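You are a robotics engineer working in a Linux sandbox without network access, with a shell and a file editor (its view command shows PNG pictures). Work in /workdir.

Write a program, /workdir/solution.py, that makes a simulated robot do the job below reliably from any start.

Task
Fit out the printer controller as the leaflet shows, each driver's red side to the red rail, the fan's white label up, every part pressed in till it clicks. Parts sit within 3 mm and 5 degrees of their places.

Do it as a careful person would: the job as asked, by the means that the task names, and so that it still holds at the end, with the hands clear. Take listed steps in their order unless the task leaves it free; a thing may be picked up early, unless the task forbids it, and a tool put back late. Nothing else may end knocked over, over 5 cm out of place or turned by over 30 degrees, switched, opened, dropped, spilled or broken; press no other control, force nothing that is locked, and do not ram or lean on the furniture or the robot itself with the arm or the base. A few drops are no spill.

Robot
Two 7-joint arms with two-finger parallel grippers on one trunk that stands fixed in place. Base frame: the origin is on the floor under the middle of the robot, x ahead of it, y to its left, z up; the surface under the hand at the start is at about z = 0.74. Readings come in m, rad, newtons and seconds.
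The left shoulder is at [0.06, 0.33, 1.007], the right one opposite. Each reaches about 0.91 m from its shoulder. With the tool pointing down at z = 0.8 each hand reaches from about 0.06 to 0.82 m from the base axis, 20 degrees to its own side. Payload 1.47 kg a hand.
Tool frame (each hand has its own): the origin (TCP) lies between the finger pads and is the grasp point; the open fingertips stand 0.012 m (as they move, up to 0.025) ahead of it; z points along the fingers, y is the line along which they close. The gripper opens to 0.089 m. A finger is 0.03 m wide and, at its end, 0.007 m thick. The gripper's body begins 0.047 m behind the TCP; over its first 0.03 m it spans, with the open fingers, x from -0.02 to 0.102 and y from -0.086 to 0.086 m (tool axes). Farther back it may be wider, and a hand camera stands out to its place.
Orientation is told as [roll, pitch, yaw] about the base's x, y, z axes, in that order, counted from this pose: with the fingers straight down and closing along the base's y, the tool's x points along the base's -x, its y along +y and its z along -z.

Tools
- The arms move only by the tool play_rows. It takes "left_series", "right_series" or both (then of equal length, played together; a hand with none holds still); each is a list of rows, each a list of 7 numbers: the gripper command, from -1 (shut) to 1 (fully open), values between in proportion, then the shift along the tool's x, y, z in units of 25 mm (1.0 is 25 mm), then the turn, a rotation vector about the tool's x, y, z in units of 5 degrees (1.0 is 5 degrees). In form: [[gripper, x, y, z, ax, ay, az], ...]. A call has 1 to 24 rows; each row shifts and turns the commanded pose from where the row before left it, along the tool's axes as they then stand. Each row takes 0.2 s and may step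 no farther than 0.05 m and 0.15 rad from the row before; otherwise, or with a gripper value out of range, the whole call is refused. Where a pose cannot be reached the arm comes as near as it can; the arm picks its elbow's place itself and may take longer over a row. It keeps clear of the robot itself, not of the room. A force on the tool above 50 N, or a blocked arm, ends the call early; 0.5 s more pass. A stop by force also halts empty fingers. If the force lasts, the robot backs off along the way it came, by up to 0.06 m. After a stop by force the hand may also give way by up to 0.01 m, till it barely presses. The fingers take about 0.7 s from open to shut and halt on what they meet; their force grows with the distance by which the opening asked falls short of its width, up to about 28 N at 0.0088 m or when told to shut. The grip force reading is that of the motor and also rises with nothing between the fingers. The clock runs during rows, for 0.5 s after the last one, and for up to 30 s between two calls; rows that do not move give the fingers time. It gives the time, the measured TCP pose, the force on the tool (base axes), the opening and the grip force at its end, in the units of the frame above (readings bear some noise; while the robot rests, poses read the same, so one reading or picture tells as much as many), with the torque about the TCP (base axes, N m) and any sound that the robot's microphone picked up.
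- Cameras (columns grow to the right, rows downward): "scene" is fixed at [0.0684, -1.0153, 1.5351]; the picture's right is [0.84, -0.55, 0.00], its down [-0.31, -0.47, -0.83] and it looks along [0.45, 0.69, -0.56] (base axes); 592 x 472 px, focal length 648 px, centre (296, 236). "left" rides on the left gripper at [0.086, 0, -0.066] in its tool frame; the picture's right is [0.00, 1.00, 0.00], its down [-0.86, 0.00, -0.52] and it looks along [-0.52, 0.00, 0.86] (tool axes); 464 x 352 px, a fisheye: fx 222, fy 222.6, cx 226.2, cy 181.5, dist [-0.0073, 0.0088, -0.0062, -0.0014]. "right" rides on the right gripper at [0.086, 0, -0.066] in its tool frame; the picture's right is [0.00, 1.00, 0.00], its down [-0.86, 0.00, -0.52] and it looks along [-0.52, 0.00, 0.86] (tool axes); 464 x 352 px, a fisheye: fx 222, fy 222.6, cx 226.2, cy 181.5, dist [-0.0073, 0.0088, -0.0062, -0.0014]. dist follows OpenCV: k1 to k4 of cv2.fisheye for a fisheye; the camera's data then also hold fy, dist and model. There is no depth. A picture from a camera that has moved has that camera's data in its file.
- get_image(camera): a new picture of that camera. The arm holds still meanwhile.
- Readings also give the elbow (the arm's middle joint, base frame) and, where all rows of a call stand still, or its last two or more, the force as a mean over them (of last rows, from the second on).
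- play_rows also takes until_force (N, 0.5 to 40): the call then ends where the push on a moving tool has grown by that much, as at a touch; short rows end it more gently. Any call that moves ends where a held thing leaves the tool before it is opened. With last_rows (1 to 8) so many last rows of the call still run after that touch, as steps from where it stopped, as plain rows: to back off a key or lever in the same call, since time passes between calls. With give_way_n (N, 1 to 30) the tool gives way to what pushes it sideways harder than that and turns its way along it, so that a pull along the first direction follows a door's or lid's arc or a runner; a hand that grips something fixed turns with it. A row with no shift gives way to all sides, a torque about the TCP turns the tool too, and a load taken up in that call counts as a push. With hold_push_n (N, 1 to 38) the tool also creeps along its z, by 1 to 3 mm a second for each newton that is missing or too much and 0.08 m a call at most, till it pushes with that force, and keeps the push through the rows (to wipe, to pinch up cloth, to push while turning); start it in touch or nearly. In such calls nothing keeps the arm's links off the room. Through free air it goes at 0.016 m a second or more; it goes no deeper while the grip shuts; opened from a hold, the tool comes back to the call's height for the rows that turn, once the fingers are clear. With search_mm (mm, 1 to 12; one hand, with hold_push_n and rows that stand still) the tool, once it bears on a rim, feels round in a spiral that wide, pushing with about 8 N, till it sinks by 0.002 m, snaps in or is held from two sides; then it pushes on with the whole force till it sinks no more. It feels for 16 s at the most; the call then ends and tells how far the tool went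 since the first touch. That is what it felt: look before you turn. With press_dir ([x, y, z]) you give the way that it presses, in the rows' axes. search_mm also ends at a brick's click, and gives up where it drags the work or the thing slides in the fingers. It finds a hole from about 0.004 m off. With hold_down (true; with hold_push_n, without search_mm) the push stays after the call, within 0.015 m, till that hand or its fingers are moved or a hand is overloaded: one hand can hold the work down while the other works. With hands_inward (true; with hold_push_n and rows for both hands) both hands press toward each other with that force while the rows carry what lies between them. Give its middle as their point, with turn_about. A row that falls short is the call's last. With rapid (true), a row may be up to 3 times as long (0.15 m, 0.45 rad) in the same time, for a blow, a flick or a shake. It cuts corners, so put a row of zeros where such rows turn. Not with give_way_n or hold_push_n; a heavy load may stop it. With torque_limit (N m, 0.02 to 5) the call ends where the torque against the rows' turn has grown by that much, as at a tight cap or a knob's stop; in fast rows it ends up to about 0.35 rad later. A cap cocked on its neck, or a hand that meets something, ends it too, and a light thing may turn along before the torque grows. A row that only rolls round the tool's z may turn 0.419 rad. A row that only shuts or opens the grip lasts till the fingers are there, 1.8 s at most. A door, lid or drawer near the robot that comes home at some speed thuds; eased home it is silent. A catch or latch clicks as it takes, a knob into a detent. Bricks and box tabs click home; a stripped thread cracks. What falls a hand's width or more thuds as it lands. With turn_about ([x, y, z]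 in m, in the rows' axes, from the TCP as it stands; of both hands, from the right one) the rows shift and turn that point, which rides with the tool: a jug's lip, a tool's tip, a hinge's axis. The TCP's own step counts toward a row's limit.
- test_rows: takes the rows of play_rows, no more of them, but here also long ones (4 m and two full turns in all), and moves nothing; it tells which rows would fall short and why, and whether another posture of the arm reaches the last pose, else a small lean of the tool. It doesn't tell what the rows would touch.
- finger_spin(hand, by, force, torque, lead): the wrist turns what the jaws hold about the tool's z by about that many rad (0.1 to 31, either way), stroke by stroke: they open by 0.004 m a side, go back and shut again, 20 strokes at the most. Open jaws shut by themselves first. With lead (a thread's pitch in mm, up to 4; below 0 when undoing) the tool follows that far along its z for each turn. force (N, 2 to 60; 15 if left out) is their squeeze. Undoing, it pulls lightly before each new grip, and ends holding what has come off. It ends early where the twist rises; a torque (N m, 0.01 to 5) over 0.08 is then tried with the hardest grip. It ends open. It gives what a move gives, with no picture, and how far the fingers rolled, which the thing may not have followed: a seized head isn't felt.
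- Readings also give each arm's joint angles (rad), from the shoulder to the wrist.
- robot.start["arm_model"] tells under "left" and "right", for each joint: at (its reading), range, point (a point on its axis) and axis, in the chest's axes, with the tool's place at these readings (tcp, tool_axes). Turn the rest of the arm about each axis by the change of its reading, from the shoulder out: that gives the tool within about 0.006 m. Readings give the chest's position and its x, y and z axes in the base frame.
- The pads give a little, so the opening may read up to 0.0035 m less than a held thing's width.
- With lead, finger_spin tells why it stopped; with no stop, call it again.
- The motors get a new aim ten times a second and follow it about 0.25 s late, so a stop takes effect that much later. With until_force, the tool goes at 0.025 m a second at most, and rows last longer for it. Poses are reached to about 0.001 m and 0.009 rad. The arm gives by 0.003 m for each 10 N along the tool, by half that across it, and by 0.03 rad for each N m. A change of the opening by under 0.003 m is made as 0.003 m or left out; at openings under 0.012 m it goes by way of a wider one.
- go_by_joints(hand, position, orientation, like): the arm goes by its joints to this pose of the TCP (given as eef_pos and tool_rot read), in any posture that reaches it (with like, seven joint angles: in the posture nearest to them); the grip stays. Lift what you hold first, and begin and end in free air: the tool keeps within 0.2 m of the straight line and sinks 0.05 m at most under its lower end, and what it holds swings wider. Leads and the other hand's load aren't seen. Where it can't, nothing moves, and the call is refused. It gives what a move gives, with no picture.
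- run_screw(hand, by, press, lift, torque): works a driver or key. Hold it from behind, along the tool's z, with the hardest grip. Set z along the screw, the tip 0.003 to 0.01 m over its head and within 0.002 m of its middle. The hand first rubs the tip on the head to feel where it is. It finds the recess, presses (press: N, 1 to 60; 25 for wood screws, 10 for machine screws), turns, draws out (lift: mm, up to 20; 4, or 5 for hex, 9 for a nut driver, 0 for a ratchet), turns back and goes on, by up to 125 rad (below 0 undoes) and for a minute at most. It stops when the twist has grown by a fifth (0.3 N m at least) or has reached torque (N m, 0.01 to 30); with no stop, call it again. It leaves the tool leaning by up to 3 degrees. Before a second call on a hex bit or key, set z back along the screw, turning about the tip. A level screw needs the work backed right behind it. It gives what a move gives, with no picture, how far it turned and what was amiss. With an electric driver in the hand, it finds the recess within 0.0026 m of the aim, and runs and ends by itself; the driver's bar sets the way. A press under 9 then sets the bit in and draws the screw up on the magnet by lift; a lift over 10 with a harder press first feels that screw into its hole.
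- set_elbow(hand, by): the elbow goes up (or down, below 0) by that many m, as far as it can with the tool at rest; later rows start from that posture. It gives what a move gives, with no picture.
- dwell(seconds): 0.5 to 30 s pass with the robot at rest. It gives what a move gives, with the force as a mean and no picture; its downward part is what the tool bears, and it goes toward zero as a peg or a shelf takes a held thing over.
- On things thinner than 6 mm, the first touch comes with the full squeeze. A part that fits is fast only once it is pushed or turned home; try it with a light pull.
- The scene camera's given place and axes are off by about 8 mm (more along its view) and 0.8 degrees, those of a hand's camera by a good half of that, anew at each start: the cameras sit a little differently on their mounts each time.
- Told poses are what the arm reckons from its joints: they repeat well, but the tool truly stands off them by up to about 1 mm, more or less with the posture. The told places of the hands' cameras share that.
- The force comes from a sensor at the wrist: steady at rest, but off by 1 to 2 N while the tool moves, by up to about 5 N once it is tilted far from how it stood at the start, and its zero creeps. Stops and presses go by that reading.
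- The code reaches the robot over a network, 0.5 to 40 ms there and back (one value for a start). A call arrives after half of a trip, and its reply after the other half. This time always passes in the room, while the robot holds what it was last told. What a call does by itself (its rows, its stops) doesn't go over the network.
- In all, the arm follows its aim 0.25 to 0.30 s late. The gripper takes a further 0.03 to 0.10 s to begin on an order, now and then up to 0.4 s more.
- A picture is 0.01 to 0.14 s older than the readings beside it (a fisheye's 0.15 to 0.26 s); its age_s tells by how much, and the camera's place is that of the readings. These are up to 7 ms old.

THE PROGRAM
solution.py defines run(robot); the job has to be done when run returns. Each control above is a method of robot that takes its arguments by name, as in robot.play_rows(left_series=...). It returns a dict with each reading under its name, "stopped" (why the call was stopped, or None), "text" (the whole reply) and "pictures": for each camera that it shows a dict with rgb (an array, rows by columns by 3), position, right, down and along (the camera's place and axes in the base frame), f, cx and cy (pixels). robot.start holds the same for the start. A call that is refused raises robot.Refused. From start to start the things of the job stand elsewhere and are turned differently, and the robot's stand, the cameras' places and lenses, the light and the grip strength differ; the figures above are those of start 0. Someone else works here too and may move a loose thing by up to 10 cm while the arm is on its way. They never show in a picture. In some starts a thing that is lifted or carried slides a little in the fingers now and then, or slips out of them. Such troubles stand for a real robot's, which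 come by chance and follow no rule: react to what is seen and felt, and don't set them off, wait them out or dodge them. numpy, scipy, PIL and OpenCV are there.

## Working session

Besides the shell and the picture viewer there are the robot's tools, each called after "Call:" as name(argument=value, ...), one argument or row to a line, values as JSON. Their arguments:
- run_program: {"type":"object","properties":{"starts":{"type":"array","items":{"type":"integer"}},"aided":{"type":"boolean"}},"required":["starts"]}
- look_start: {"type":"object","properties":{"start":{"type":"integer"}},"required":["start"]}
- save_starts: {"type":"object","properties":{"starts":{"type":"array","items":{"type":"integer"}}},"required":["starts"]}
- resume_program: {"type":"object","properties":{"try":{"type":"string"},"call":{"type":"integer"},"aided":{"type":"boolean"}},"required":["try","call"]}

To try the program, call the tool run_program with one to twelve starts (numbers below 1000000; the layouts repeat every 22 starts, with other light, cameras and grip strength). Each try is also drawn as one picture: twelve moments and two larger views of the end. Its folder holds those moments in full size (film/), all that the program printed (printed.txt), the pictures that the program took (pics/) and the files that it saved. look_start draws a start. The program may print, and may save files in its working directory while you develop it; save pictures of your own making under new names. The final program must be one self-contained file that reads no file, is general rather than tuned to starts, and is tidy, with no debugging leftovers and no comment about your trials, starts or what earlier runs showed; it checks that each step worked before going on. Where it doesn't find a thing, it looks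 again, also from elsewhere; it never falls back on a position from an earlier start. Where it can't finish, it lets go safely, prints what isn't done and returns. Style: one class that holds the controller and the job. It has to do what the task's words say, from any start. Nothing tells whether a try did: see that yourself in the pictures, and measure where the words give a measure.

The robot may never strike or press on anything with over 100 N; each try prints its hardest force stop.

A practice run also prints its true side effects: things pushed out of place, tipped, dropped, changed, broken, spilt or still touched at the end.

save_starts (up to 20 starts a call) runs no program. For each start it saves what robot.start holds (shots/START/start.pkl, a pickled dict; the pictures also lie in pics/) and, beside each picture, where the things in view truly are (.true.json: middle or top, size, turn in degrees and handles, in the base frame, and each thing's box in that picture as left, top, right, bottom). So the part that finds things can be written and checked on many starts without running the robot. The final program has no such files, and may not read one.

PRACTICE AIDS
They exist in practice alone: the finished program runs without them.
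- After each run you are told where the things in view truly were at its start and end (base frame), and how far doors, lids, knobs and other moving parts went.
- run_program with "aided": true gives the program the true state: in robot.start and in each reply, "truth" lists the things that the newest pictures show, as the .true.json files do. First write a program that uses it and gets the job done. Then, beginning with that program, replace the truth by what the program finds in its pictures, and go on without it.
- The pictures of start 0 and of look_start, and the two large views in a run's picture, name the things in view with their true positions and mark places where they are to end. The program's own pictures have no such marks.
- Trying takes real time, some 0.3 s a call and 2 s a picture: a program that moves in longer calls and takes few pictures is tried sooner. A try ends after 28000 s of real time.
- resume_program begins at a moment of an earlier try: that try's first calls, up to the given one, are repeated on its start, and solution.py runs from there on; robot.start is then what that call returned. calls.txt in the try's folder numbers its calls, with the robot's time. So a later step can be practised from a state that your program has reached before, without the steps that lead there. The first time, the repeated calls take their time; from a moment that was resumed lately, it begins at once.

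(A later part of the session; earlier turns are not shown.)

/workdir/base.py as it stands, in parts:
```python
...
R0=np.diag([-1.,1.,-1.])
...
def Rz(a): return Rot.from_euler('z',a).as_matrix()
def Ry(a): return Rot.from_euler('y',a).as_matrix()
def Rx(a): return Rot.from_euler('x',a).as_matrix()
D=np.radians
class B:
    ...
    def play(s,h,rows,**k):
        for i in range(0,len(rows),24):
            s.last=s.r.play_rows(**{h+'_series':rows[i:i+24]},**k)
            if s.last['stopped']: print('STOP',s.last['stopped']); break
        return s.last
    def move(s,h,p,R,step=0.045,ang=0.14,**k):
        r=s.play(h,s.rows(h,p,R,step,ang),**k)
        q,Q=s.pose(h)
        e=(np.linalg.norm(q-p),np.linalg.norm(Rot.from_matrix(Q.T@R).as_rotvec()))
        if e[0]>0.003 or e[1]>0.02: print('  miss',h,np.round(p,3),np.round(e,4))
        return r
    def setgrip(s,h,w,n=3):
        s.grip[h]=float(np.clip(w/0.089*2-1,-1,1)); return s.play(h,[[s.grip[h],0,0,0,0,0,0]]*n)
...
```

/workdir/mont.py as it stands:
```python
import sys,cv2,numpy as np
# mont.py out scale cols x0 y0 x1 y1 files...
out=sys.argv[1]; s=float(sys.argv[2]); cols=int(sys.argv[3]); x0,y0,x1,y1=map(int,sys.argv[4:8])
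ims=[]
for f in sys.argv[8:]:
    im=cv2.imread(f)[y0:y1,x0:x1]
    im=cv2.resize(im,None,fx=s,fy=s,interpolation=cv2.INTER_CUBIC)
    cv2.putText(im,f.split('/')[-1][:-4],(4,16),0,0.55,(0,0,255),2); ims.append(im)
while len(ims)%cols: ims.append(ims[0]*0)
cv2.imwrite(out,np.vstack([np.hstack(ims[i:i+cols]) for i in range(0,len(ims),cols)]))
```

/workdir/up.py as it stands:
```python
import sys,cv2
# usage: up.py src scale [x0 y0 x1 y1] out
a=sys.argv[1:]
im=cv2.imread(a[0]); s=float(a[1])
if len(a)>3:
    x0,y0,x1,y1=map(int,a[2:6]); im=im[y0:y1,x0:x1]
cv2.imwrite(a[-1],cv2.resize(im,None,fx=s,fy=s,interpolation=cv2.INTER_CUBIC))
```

View /workdir/tmp/a.png

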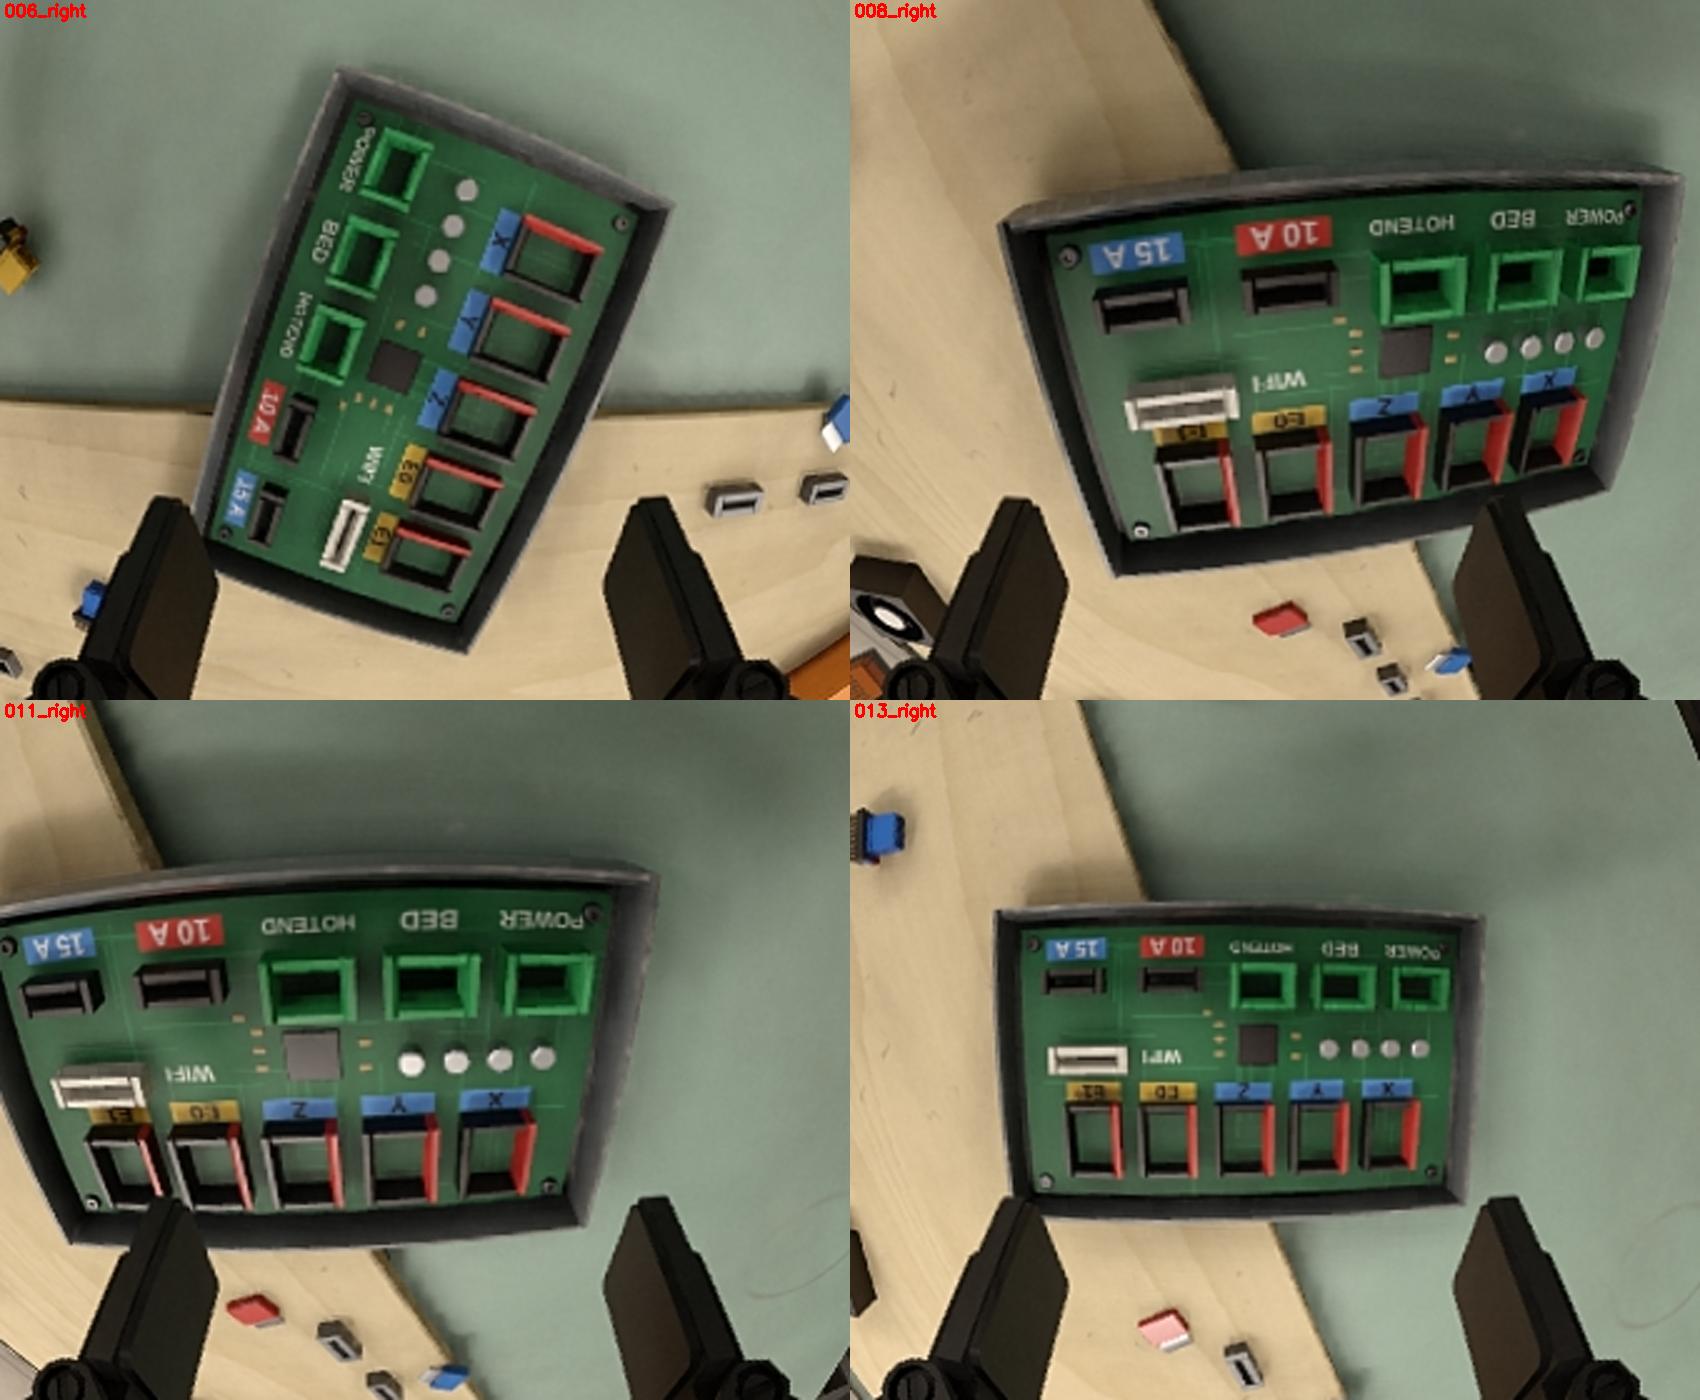

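View /workdir/tmp/b.png

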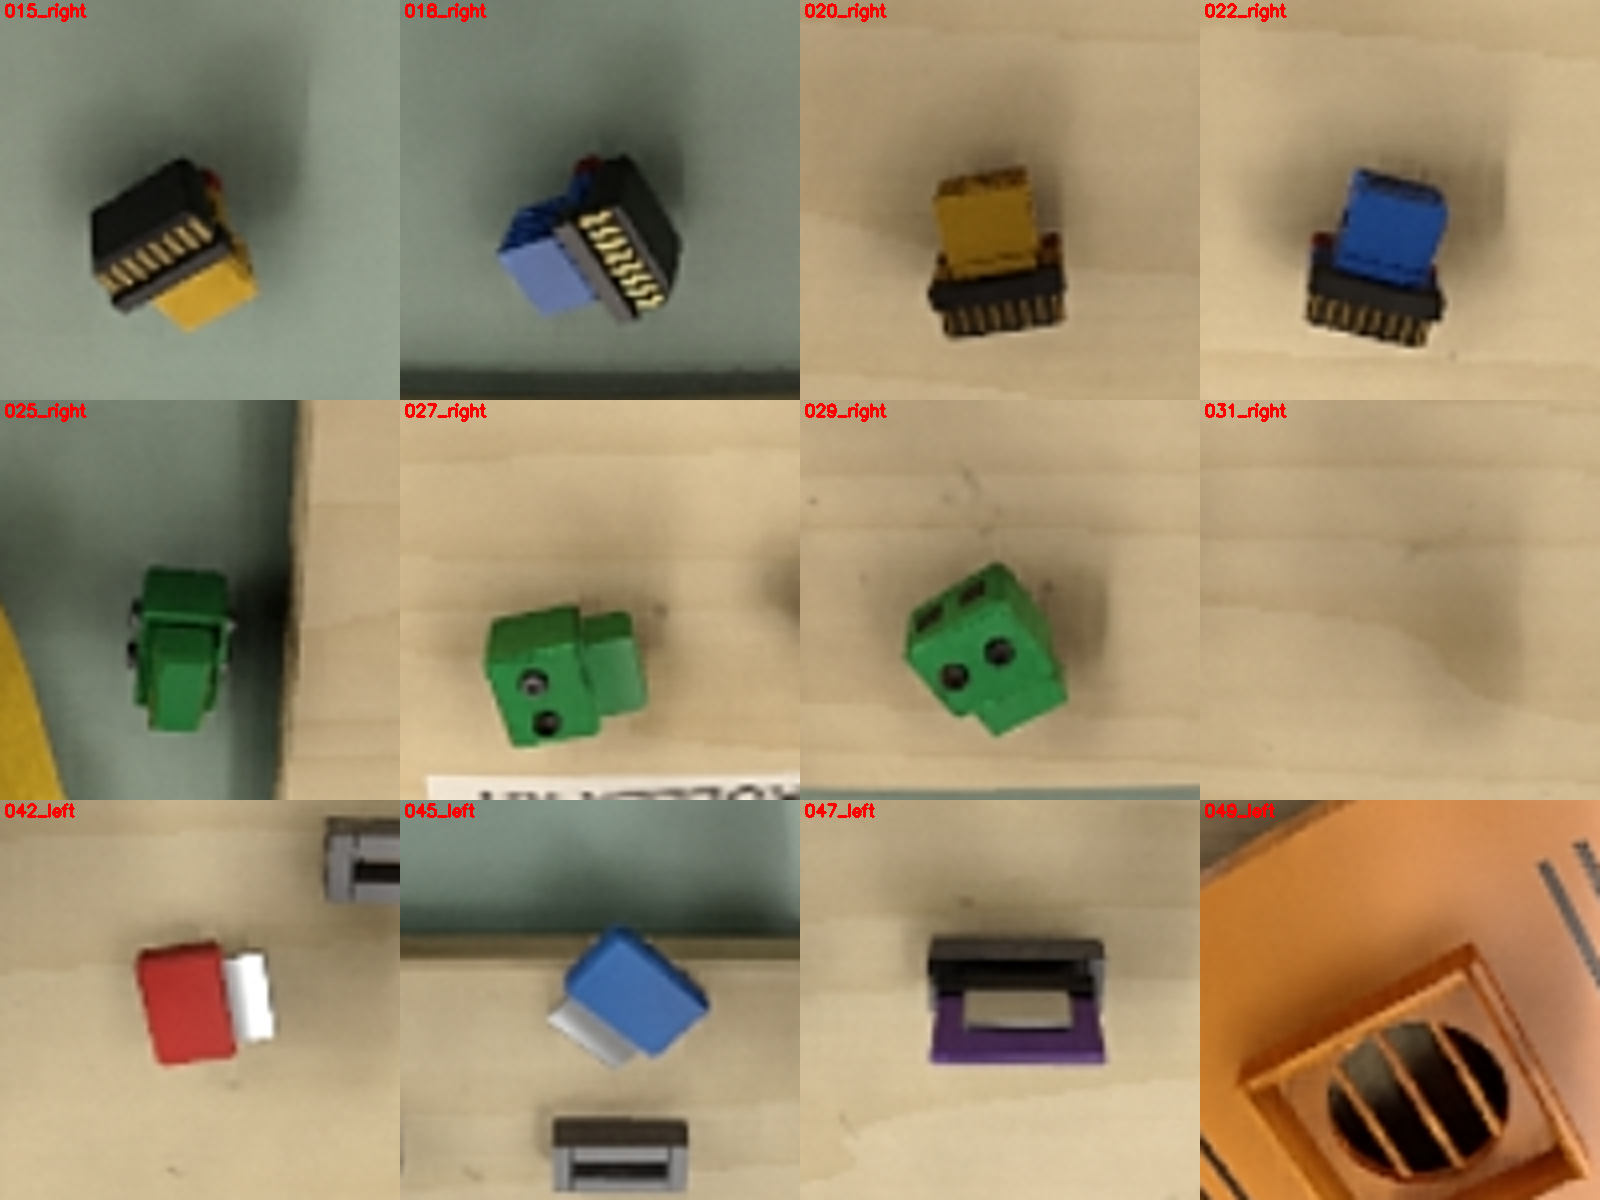

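View /workdir/tmp/c.png

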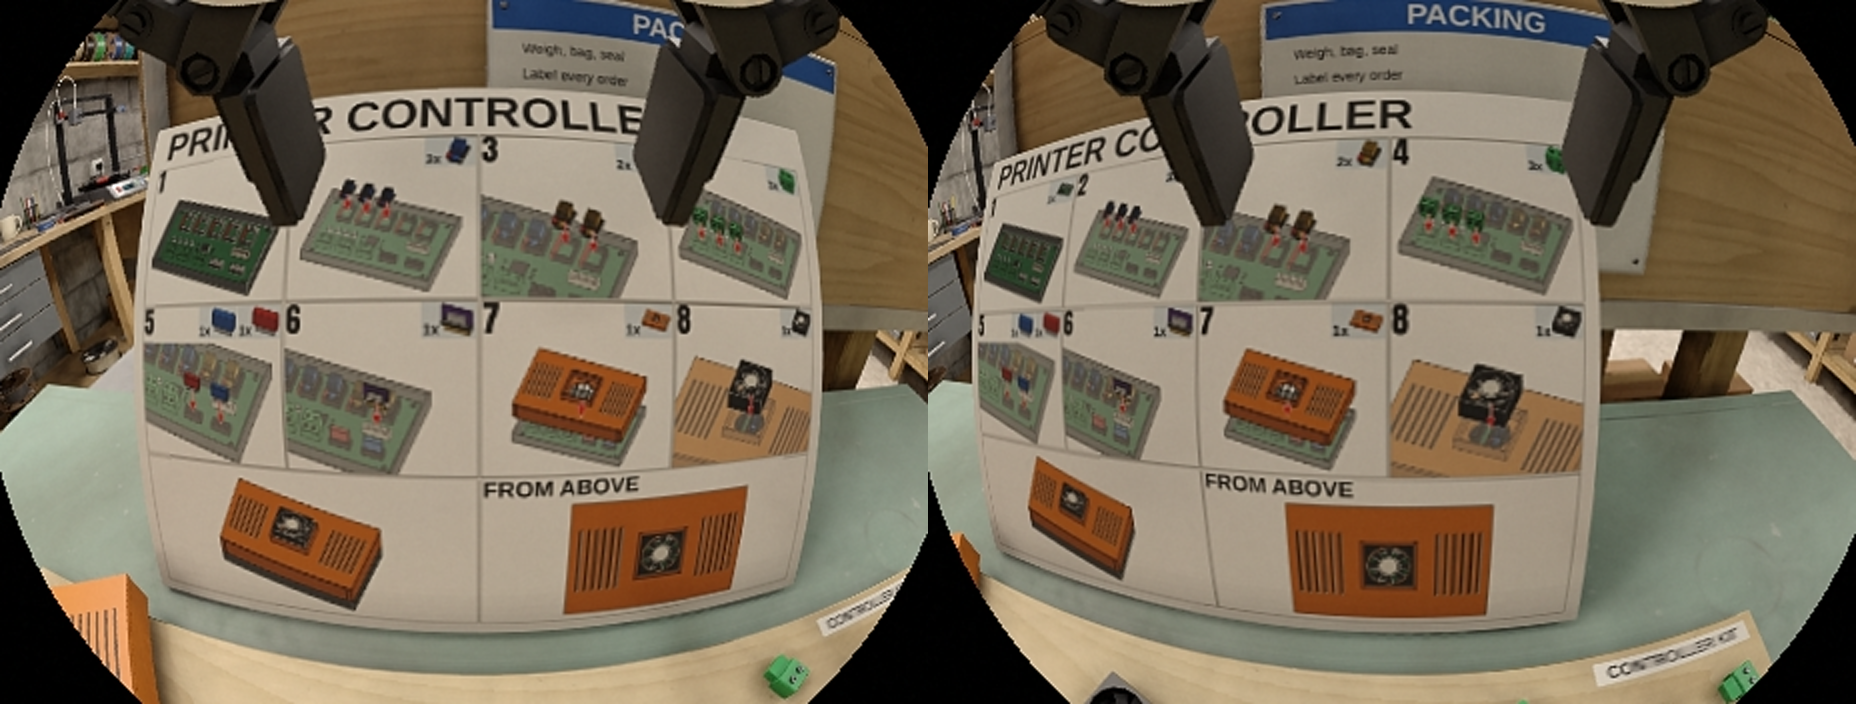

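```bash
cd /workdir
cat > exp2.py <<'E'
CAM=np.array([0.086,0,-0.066]); AL=np.array([-0.52,0,0.854])
def run(robot):
    b=B(robot); log=[]
    def pic(c,tag):
        r=robot.get_image(camera=c); p=dict(r['pictures'][c]); p.update(cam=c,tag=tag,read={k:v for k,v in b.last.items() if k not in('pictures','text')}); log.append(p)
    def look(h,t,dist,yaw,pitch,tag,roll=0):
        R=Rz(D(yaw))@Ry(D(pitch))@Rx(D(roll))@R0
        p=np.array(t)-R@AL*dist-R@CAM
        b.move(h,p,R); b.play(h,[[b.grip[h],0,0,0,0,0,0]]*2); pic(h,tag)
    print(robot.test_rows(right_series=[[1,-10,0,0,0,0,0],[1,-10,0,0,0,0,0],[1,0,0,0,0,0,-10]]))
    print(robot.test_rows(right_series=[[1,-1,0,0,0,0,0]]))
    b.move('left',[0.4,0.35,1.05],R0)
    # hand seen from the scene camera
    b.move('right',[0.35,-0.6,1.12],Rz(D(-33))@R0); pic('scene','hand_side')
    b.setgrip('right',0.02,5); pic('scene','hand_side20')
    b.move('right',[0.35,-0.6,1.12],Rz(D(-123))@R0); pic('scene','hand_front20')
    b.setgrip('right',0.089,5); pic('scene','hand_front')
    b.move('right',[0.45,-0.2,0.95],Rz(D(-60))@R0)
    C=[0.506,-0.087,0.756]
    for yaw,pitch,d in [(0,0,.16),(0,25,.18),(0,-15,.16),(-45,0,.15),(-45,25,.17),(-110,0,.15),(-110,28,.16),(-110,-12,.15),(-160,10,.16),(-200,0,.16),(-200,25,.17),(-250,10,.15),(-290,0,.15),(-290,28,.15)]:
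        look('right',C,d,yaw,pitch,'case')
    for yaw in (-250,-200): b.move('right',[0.48,-0.15,0.86],Rz(D(yaw))@R0)
    for t,tag in (([0.462,-0.241,0.748],'drvY'),([0.614,-0.224,0.76],'drvB')):
        for yaw in ((-200,-140,-80,-20) if tag=='drvY' else (-20,-80,-140,-200,-260)):
            look('right',t,0.125,yaw,-15 if yaw%120!=40 else 0,tag)
    b.move('right',[0.55,-0.3,0.86],Rz(D(-150))@R0); b.move('right',[0.55,-0.3,0.86],Rz(D(-30))@R0)
    look('right',[0.653,-0.437,0.751],0.14,0,0,'plug180'); look('right',[0.653,-0.437,0.751],0.15,-80,0,'plug180');look('right',[0.653,-0.437,0.751],0.15,-120,10,'plug180')
    look('right',[0.751,-0.383,0.758],0.125,-50,-15,'plug'); look('right',[0.751,-0.383,0.758],0.125,0,-15,'plug')
    look('right',[0.764,-0.257,0.758],0.125,0,-15,'plug2')
    b.move('right',[0.65,-0.15,0.9],R0)
    look('right',[0.741,-0.061,0.762],0.15,10,-15,'fan'); look('right',[0.741,-0.061,0.762],0.15,-30,-15,'fan')
    b.move('right',[0.4,-0.35,1.0],R0)
    for t,tag in (([0.578,0.012,0.755],'fuse'),([0.554,0.145,0.767],'wifi')):
        for yaw in ((0,-70,-140) if tag=='fuse' else (-170,-100,-40,0)):
            look('left',t,0.13 if tag=='fuse' else 0.14,yaw,-10,tag)
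    b.move('left',[0.6,0.16,0.9],R0)
    look('left',[0.721,0.162,0.79],0.16,0,-10,'lid');look('left',[0.721,0.162,0.79],0.17,-60,0,'lid');look('left',[0.68,0.162,0.77],0.17,0,-25,'lid')
    b.move('left',[0.6,0.1,0.95],R0)
    for y,z,x in ((-0.0,0.93,0.935),(0.0,0.87,0.905)):
        look('left',[x,y,z],0.17,0,-30,'leaf')
    b.move('left',[0.45,0.3,1.0],R0)
    b.move('right',[0.6,-0.2,0.98],R0)
    for y,z,x in ((-0.21,0.93,0.935),(-0.13,0.93,0.935),(-0.17,0.82,0.875)):
        look('right',[x,y,z],0.16,0,-30,'leaf')
    pickle.dump(log,open('log.pkl','wb'))
E
cat base.py exp2.py > solution.py
```

```text
(no output)
```

Call:
run_program(
  starts=[0],
)

```text
start 0: the program ran to its end; ended at 165 s after 160 calls; force stops 0; side effects: none; picture: runs/005_start0/film.png
truly, at the start (base frame, m): controller case middle [0.506, -0.087, 0.759], turned -21.0 degrees; driver module middle [0.741, -0.33, 0.76], turned 149.0 degrees; driver module middle [0.482, -0.32, 0.748], turned -62.0 degrees; driver module middle [0.614, -0.224, 0.76], turned 163.0 degrees; driver module middle [0.462, -0.241, 0.748], turned 35.0 degrees; driver module middle [0.563, -0.375, 0.76], turned -169.0 degrees; terminal plug middle [0.653, -0.437, 0.751], turned -6.0 degrees; terminal plug middle [0.751, -0.383, 0.758], turned 13.0 degrees; terminal plug middle [0.764, -0.257, 0.758], turned -57.0 degrees; flat fuse middle [0.578, 0.012, 0.755], turned 10.0 degrees; flat fuse middle [0.525, 0.09, 0.755], turned -132.0 degrees; wifi module middle [0.554, 0.145, 0.767], turned -90.0 degrees; controller lid middle [0.721, 0.162, 0.774], turned 120.0 degrees; lid fan middle [0.741, -0.061, 0.762], turned -22.0 degrees; controller kit board middle [0.659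, -0.09, 0.75], turned -90.0 degrees
truly, at the end (base frame, m): controller case middle [0.506, -0.087, 0.759], turned -21.0 degrees; driver module middle [0.741, -0.33, 0.76], turned 149.0 degrees; driver module middle [0.482, -0.32, 0.748], turned -62.0 degrees; driver module middle [0.614, -0.224, 0.76], turned 163.0 degrees; driver module middle [0.462, -0.241, 0.748], turned 35.0 degrees; driver module middle [0.563, -0.375, 0.76], turned -169.0 degrees; terminal plug middle [0.653, -0.437, 0.751], turned -6.0 degrees; terminal plug middle [0.751, -0.383, 0.758], turned 13.0 degrees; terminal plug middle [0.764, -0.257, 0.758], turned -57.0 degrees; flat fuse middle [0.578, 0.012, 0.755], turned 10.0 degrees; flat fuse middle [0.525, 0.09, 0.755], turned -132.0 degrees; wifi module middle [0.554, 0.145, 0.767], turned -90.0 degrees; controller lid middle [0.721, 0.162, 0.774], turned 120.0 degrees; lid fan middle [0.741, -0.061, 0.762], turned -22.0 degrees; leaflet middle [0.924, -0.09, 0.873], turned -90.0 degrees; controller kit board middle [0.659, -0.09, 0.75], turned -90.0 degrees
{'stopped': None, 'text': 'right hand would fall short: row 2, 3 (row 2: joint 1 at its end (1 is at the shoulder); short by 0.182 m and 0.0 rad; no clear posture reaches the last pose from here)', 'right hand would fall short': 'row 2, 3 (row 2: joint 1 at its end (1 is at the shoulder); short by 0.182 m and 0.0 rad; no clear posture reaches the last pose from here)', 'pictures': {}}
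{'stopped': None, 'text': 'every row is in reach', 'every row is in reach': '', 'pictures': {}}
  miss left [0.582 0.002 0.803] [0.001  0.0868]
  miss left [0.57  0.005 0.803] [0.0116 1.3012]
  miss left [0.55  0.144 0.822] [0.1462 1.8248]
  miss left [0.553 0.141 0.822] [0.1427 0.603 ]
  miss left [0.72  0.164 0.869] [0.0039 0.3833]
  miss left [ 0.893 -0.     0.997] [0.1409 0.2386]
  miss left [0.863 0.    0.937] [0.1133 0.2266]
  miss right [ 0.902 -0.21   0.993] [0.0574 0.0996]
  miss right [ 0.902 -0.13   0.993] [0.0958 0.0996]
```

```bash
cd /workdir; python3 - <<'E'
import pickle,cv2,numpy as np
L=pickle.load(open('runs/005_start0/log.pkl','rb'))
print([(i,p['tag']) for i,p in enumerate(L)])
for i,p in enumerate(L):
    if p['cam']=='left': print(i,p['tag'],p['read']['left_joint angles'],p['read']['left_tool_rot'])
ims=[]
for p in L[:4]:
    t=np.array(p['read']['right_eef_pos'])-p['position']; u=p['cx']+p['f']*t@p['right']/(t@p['along']); v=p['cy']+p['f']*t@p['down']/(t@p['along']); print(u,v)
    ims.append(cv2.resize(p['rgb'][:,:,::-1],None,fx=1.5,fy=1.5))
cv2.imwrite('tmp/a.png',np.vstack([np.hstack(ims[:2]),np.hstack(ims[2:])]))
E
```

```text
[(0, 'hand_side'), (1, 'hand_side20'), (2, 'hand_front20'), (3, 'hand_front'), (4, 'case'), (5, 'case'), (6, 'case'), (7, 'case'), (8, 'case'), (9, 'case'), (10, 'case'), (11, 'case'), (12, 'case'), (13, 'case'), (14, 'case'), (15, 'case'), (16, 'case'), (17, 'case'), (18, 'drvY'), (19, 'drvY'), (20, 'drvY'), (21, 'drvY'), (22, 'drvB'), (23, 'drvB'), (24, 'drvB'), (25, 'drvB'), (26, 'drvB'), (27, 'plug180'), (28, 'plug180'), (29, 'plug180'), (30, 'plug'), (31, 'plug'), (32, 'plug2'), (33, 'fan'), (34, 'fan'), (35, 'fuse'), (36, 'fuse'), (37, 'fuse'), (38, 'wifi'), (39, 'wifi'), (40, 'wifi'), (41, 'wifi'), (42, 'lid'),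 (43, 'lid'), (44, 'lid'), (45, 'leaf'), (46, 'leaf'), (47, 'leaf'), (48, 'leaf'), (49, 'leaf')]
35 fuse [0.609, 0.59, -0.052, 1.761, -0.103, 0.646, -2.496] [-0.002, -0.175, 0.0]
36 fuse [-0.436, 1.449, 1.531, 1.658, -1.471, 1.347, -3.058] [0.004, -0.174, -1.135]
37 fuse [-0.44, 1.534, 1.602, 1.66, -1.55, 1.426, -3.063] [0.005, -0.175, -1.143]
38 wifi [-0.44, 1.534, 1.602, 1.66, -1.55, 1.426, -3.063] [0.004, -0.175, -1.143]
39 wifi [-0.44, 1.534, 1.602, 1.66, -1.55, 1.426, -3.063] [0.004, -0.175, -1.143]
40 wifi [-0.88, 1.503, 1.653, 2.033, -1.553, 1.457, -2.677] [0.001, -0.176, -0.698]
41 wifi [-0.826, 1.436, 1.635, 2.023, -1.58, 1.51, -1.93] [0.0, -0.167, 0.004]
42 lid [-0.513, 1.407, 1.614, 1.356, -1.55, 1.529, -2.293] [-0.004, -0.176, 0.0]
43 lid [-0.403, 1.438, 1.674, 1.145, -1.52, 1.658, -3.06] [0.023, -0.061, -0.67]
44 lid [-0.827, 1.478, 1.627, 1.955, -1.868, 1.405, -1.979] [0.0, -0.442, 0.002]
45 leaf [0.244, 1.274, 1.567, 0.353, -1.621, 1.611, -2.553] [-0.002, -0.285, 0.002]
46 leaf [0.253, 1.288, 1.616, 0.342, -1.682, 1.606, -2.56] [0.0, -0.297, -0.001]
304.9266258038455 298.4100613620456
304.67859936633823 298.8213675496206
306.563967836585 299.26283073477634
306.45346370050237 299.0778907784196
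```

View /workdir/tmp/a.png

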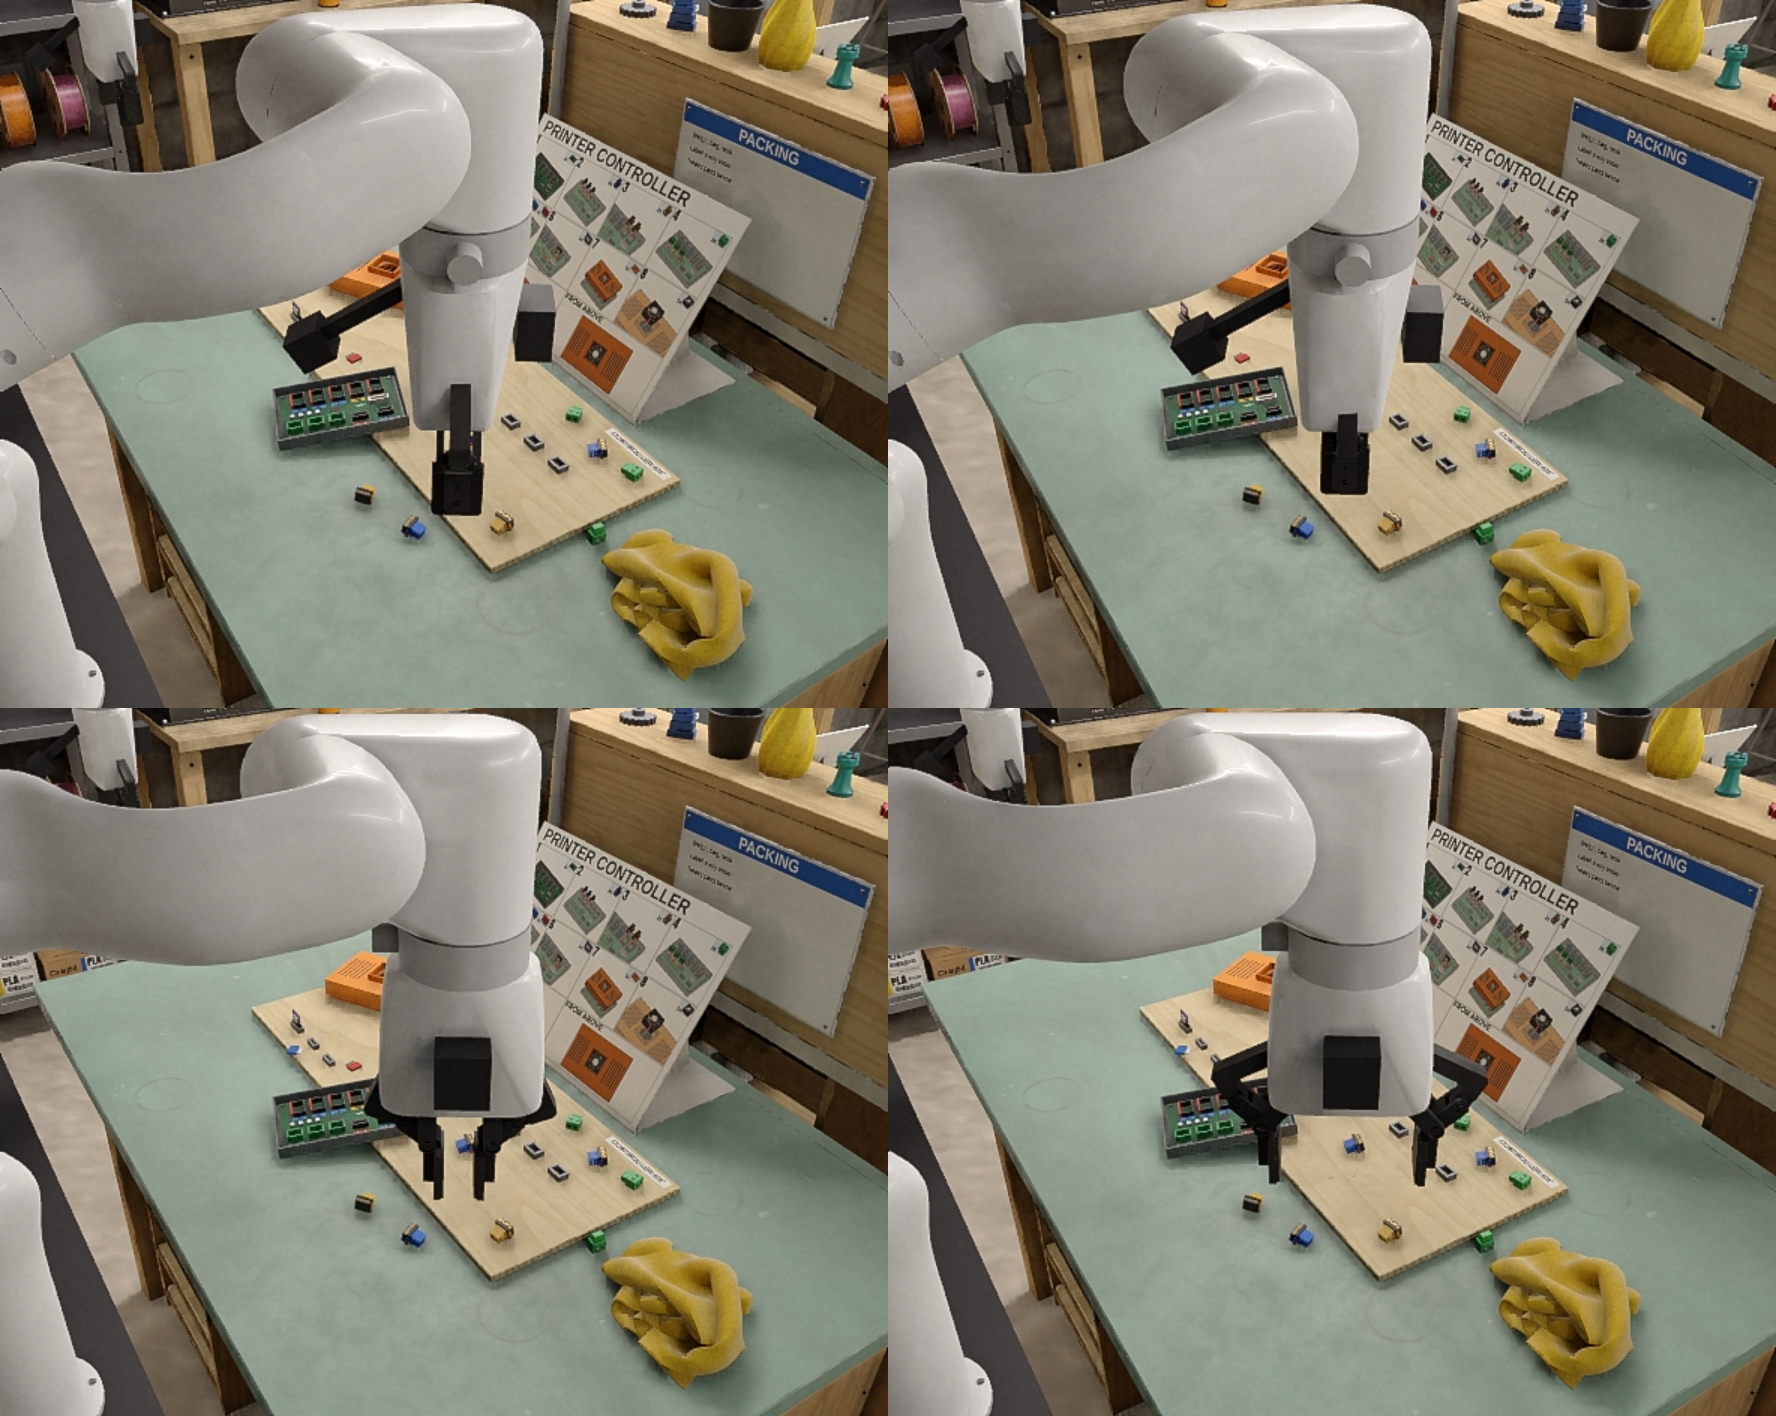

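```bash
cd /workdir; cat > vis.py <<'E'
import numpy as np, cv2, pickle
from scipy.spatial.transform import Rotation as Rot
R0=np.diag([-1.,1.,-1.]); D=np.radians
def rpy2R(r): return Rot.from_euler('xyz',r).as_matrix()@R0
def camRt(p):
    R=np.array([p['right'],p['down'],p['along']],float).T; u,_,v=np.linalg.svd(R); return u@v,np.array(p['position'],float)
def projc(p,X):
    if 'dist' not in p: return np.stack([p['cx']+p['f']*X[...,0]/X[...,2],p['cy']+p['f']*X[...,1]/X[...,2]],-1)
    r=np.hypot(X[...,0],X[...,1])+1e-12; th=np.arctan2(r,X[...,2]); k=p['dist']; t2=th*th
    s=th*(1+t2*(k[0]+t2*(k[1]+t2*(k[2]+t2*k[3]))))/r
    return np.stack([p['cx']+p['f']*X[...,0]*s,p['cy']+p['fy']*X[...,1]*s],-1)
def proj(p,X,Rt=None):
    R,t=Rt or p.get('Rt') or camRt(p); return projc(p,(np.asarray(X)-t)@R)
def rayc(p,uv):
    uv=np.asarray(uv,float); x=(uv[...,0]-p['cx'])/p['f']; y=(uv[...,1]-p['cy'])/p.get('fy',p['f']); r=np.hypot(x,y)+1e-12; th=r.copy(); k=p['dist']
    for _ in range(6):
        t2=th*th; th=r/(1+t2*(k[0]+t2*(k[1]+t2*(k[2]+t2*k[3]))))
    return np.stack([np.sin(th)*x/r,np.sin(th)*y/r,np.cos(th)],-1)
def rect(p,o,ax,ay,xr,yr,res,grid=0):
    xs=np.arange(xr[0],xr[1],res); ys=np.arange(yr[1],yr[0],-res); X,Y=np.meshgrid(xs,ys)
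    uv=proj(p,o+X[...,None]*ax+Y[...,None]*ay).astype(np.float32)
    im=cv2.remap(np.ascontiguousarray(p['rgb'][:,:,::-1]),uv[...,0],uv[...,1],cv2.INTER_CUBIC)
    if grid:
        ov=im.copy()
        for x in np.arange(np.ceil(xr[0]/grid),xr[1]/grid)*grid:
            u=int(round((x-xr[0])/res)); cv2.line(ov,(u,0),(u,len(ys)),(255,0,255),1); cv2.putText(im,'%d'%round(x*1e3),(u+1,11),0,0.36,(0,0,255),1)
        for y in np.arange(np.ceil(yr[0]/grid),yr[1]/grid)*grid:
            v=int(round((yr[1]-y)/res)); cv2.line(ov,(0,v),(len(xs),v),(255,0,255),1); cv2.putText(im,'%d'%round(y*1e3),(1,v-1),0,0.36,(0,0,255),1)
        im=cv2.addWeighted(im,.7,ov,.3,0)
    return im
E
python3 - <<'E'
from vis import *
L=pickle.load(open('runs/005_start0/log.pkl','rb'))
ims=[]
for i in (1,2):
    p=L[i]; o=np.array(p['read']['right_eef_pos']); R=rpy2R(p['read']['right_tool_rot'])
    print(p['read']['right_width'], R.T@(np.array(p['position'])-o))
    im=rect(p,o,-R[:,0] if i==1 else R[:,1],-R[:,2],(-.12,.09),(-.04,.2),.0003,.01); ims.append(im)
cv2.imwrite('tmp/a.png',np.hstack(ims))
E
```

```text
0.0195 [ 0.00934213 -0.50255465 -0.41386956]
0.0195 [-0.49974881 -0.00854235 -0.41722025]
```

View /workdir/tmp/a.png

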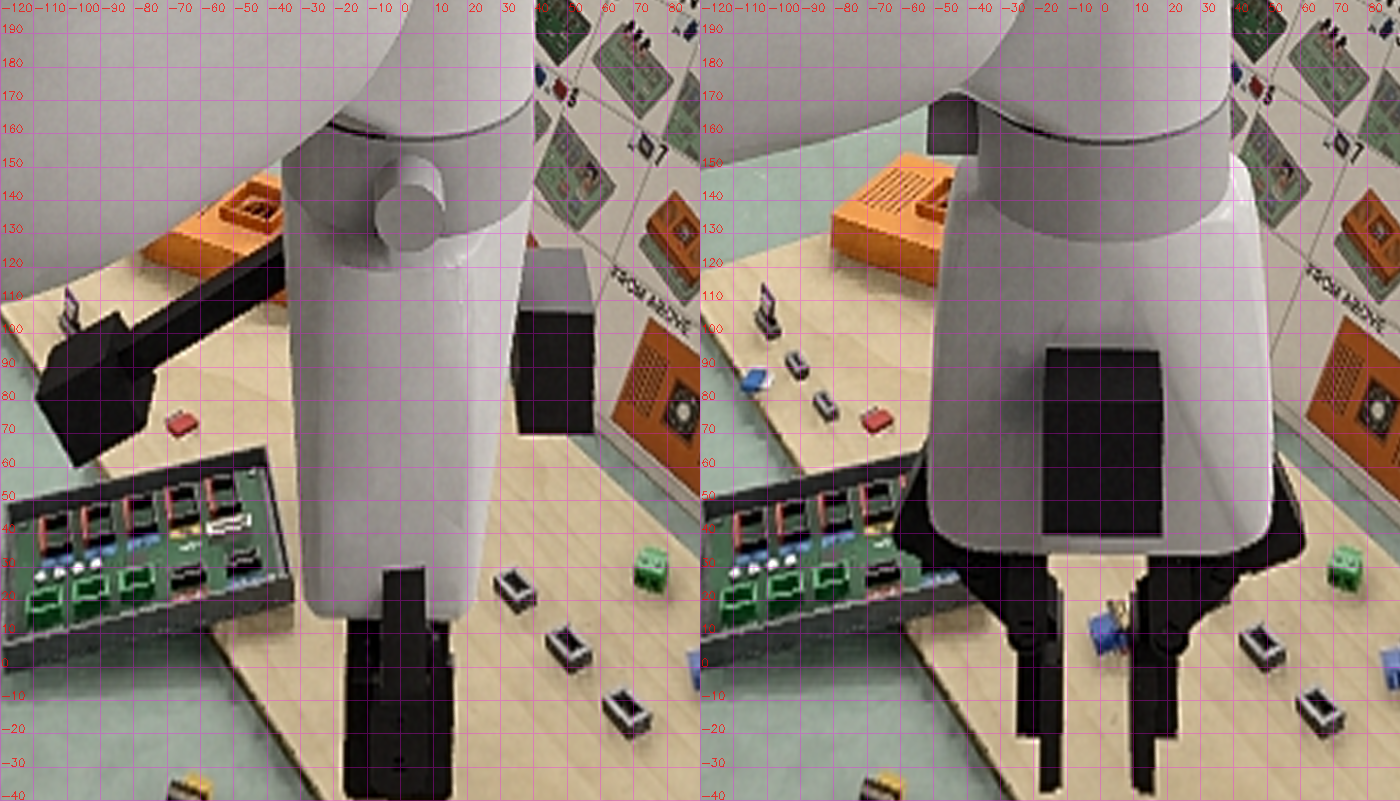

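```bash
cd /workdir
python3 - <<'E'
from vis import *
L=pickle.load(open('runs/005_start0/log.pkl','rb'))
ims=[]
for i,box in ((46,(90,30,400,260)),(47,(60,30,370,260)),(48,(60,30,370,260)),(49,(70,60,380,290))):
    im=L[i]['rgb'][::-1,::-1,::-1]; x0,y0,x1,y1=box
    ims.append(cv2.resize(im[y0+30:y1+30,x0:x1],None,fx=3,fy=3,interpolation=cv2.INTER_LANCZOS4))
cv2.imwrite('tmp/a.png',np.vstack([np.hstack(ims[:2]),np.hstack(ims[2:])]))
ims=[]
for i in list(range(18,36))+[40,41]:
    im=L[i]['rgb'][141:221,186:266,::-1]; im=cv2.resize(im,None,fx=4.5,fy=4.5,interpolation=cv2.INTER_CUBIC); im=(255*(im/255)**.75).astype(np.uint8); cv2.putText(im,str(i),(4,16),0,.6,(0,0,255),2); ims.append(im)
cv2.imwrite('tmp/b.png',np.vstack([np.hstack(ims[i:i+5]) for i in range(0,20,5)]))
E
```

```text
(no output)
```

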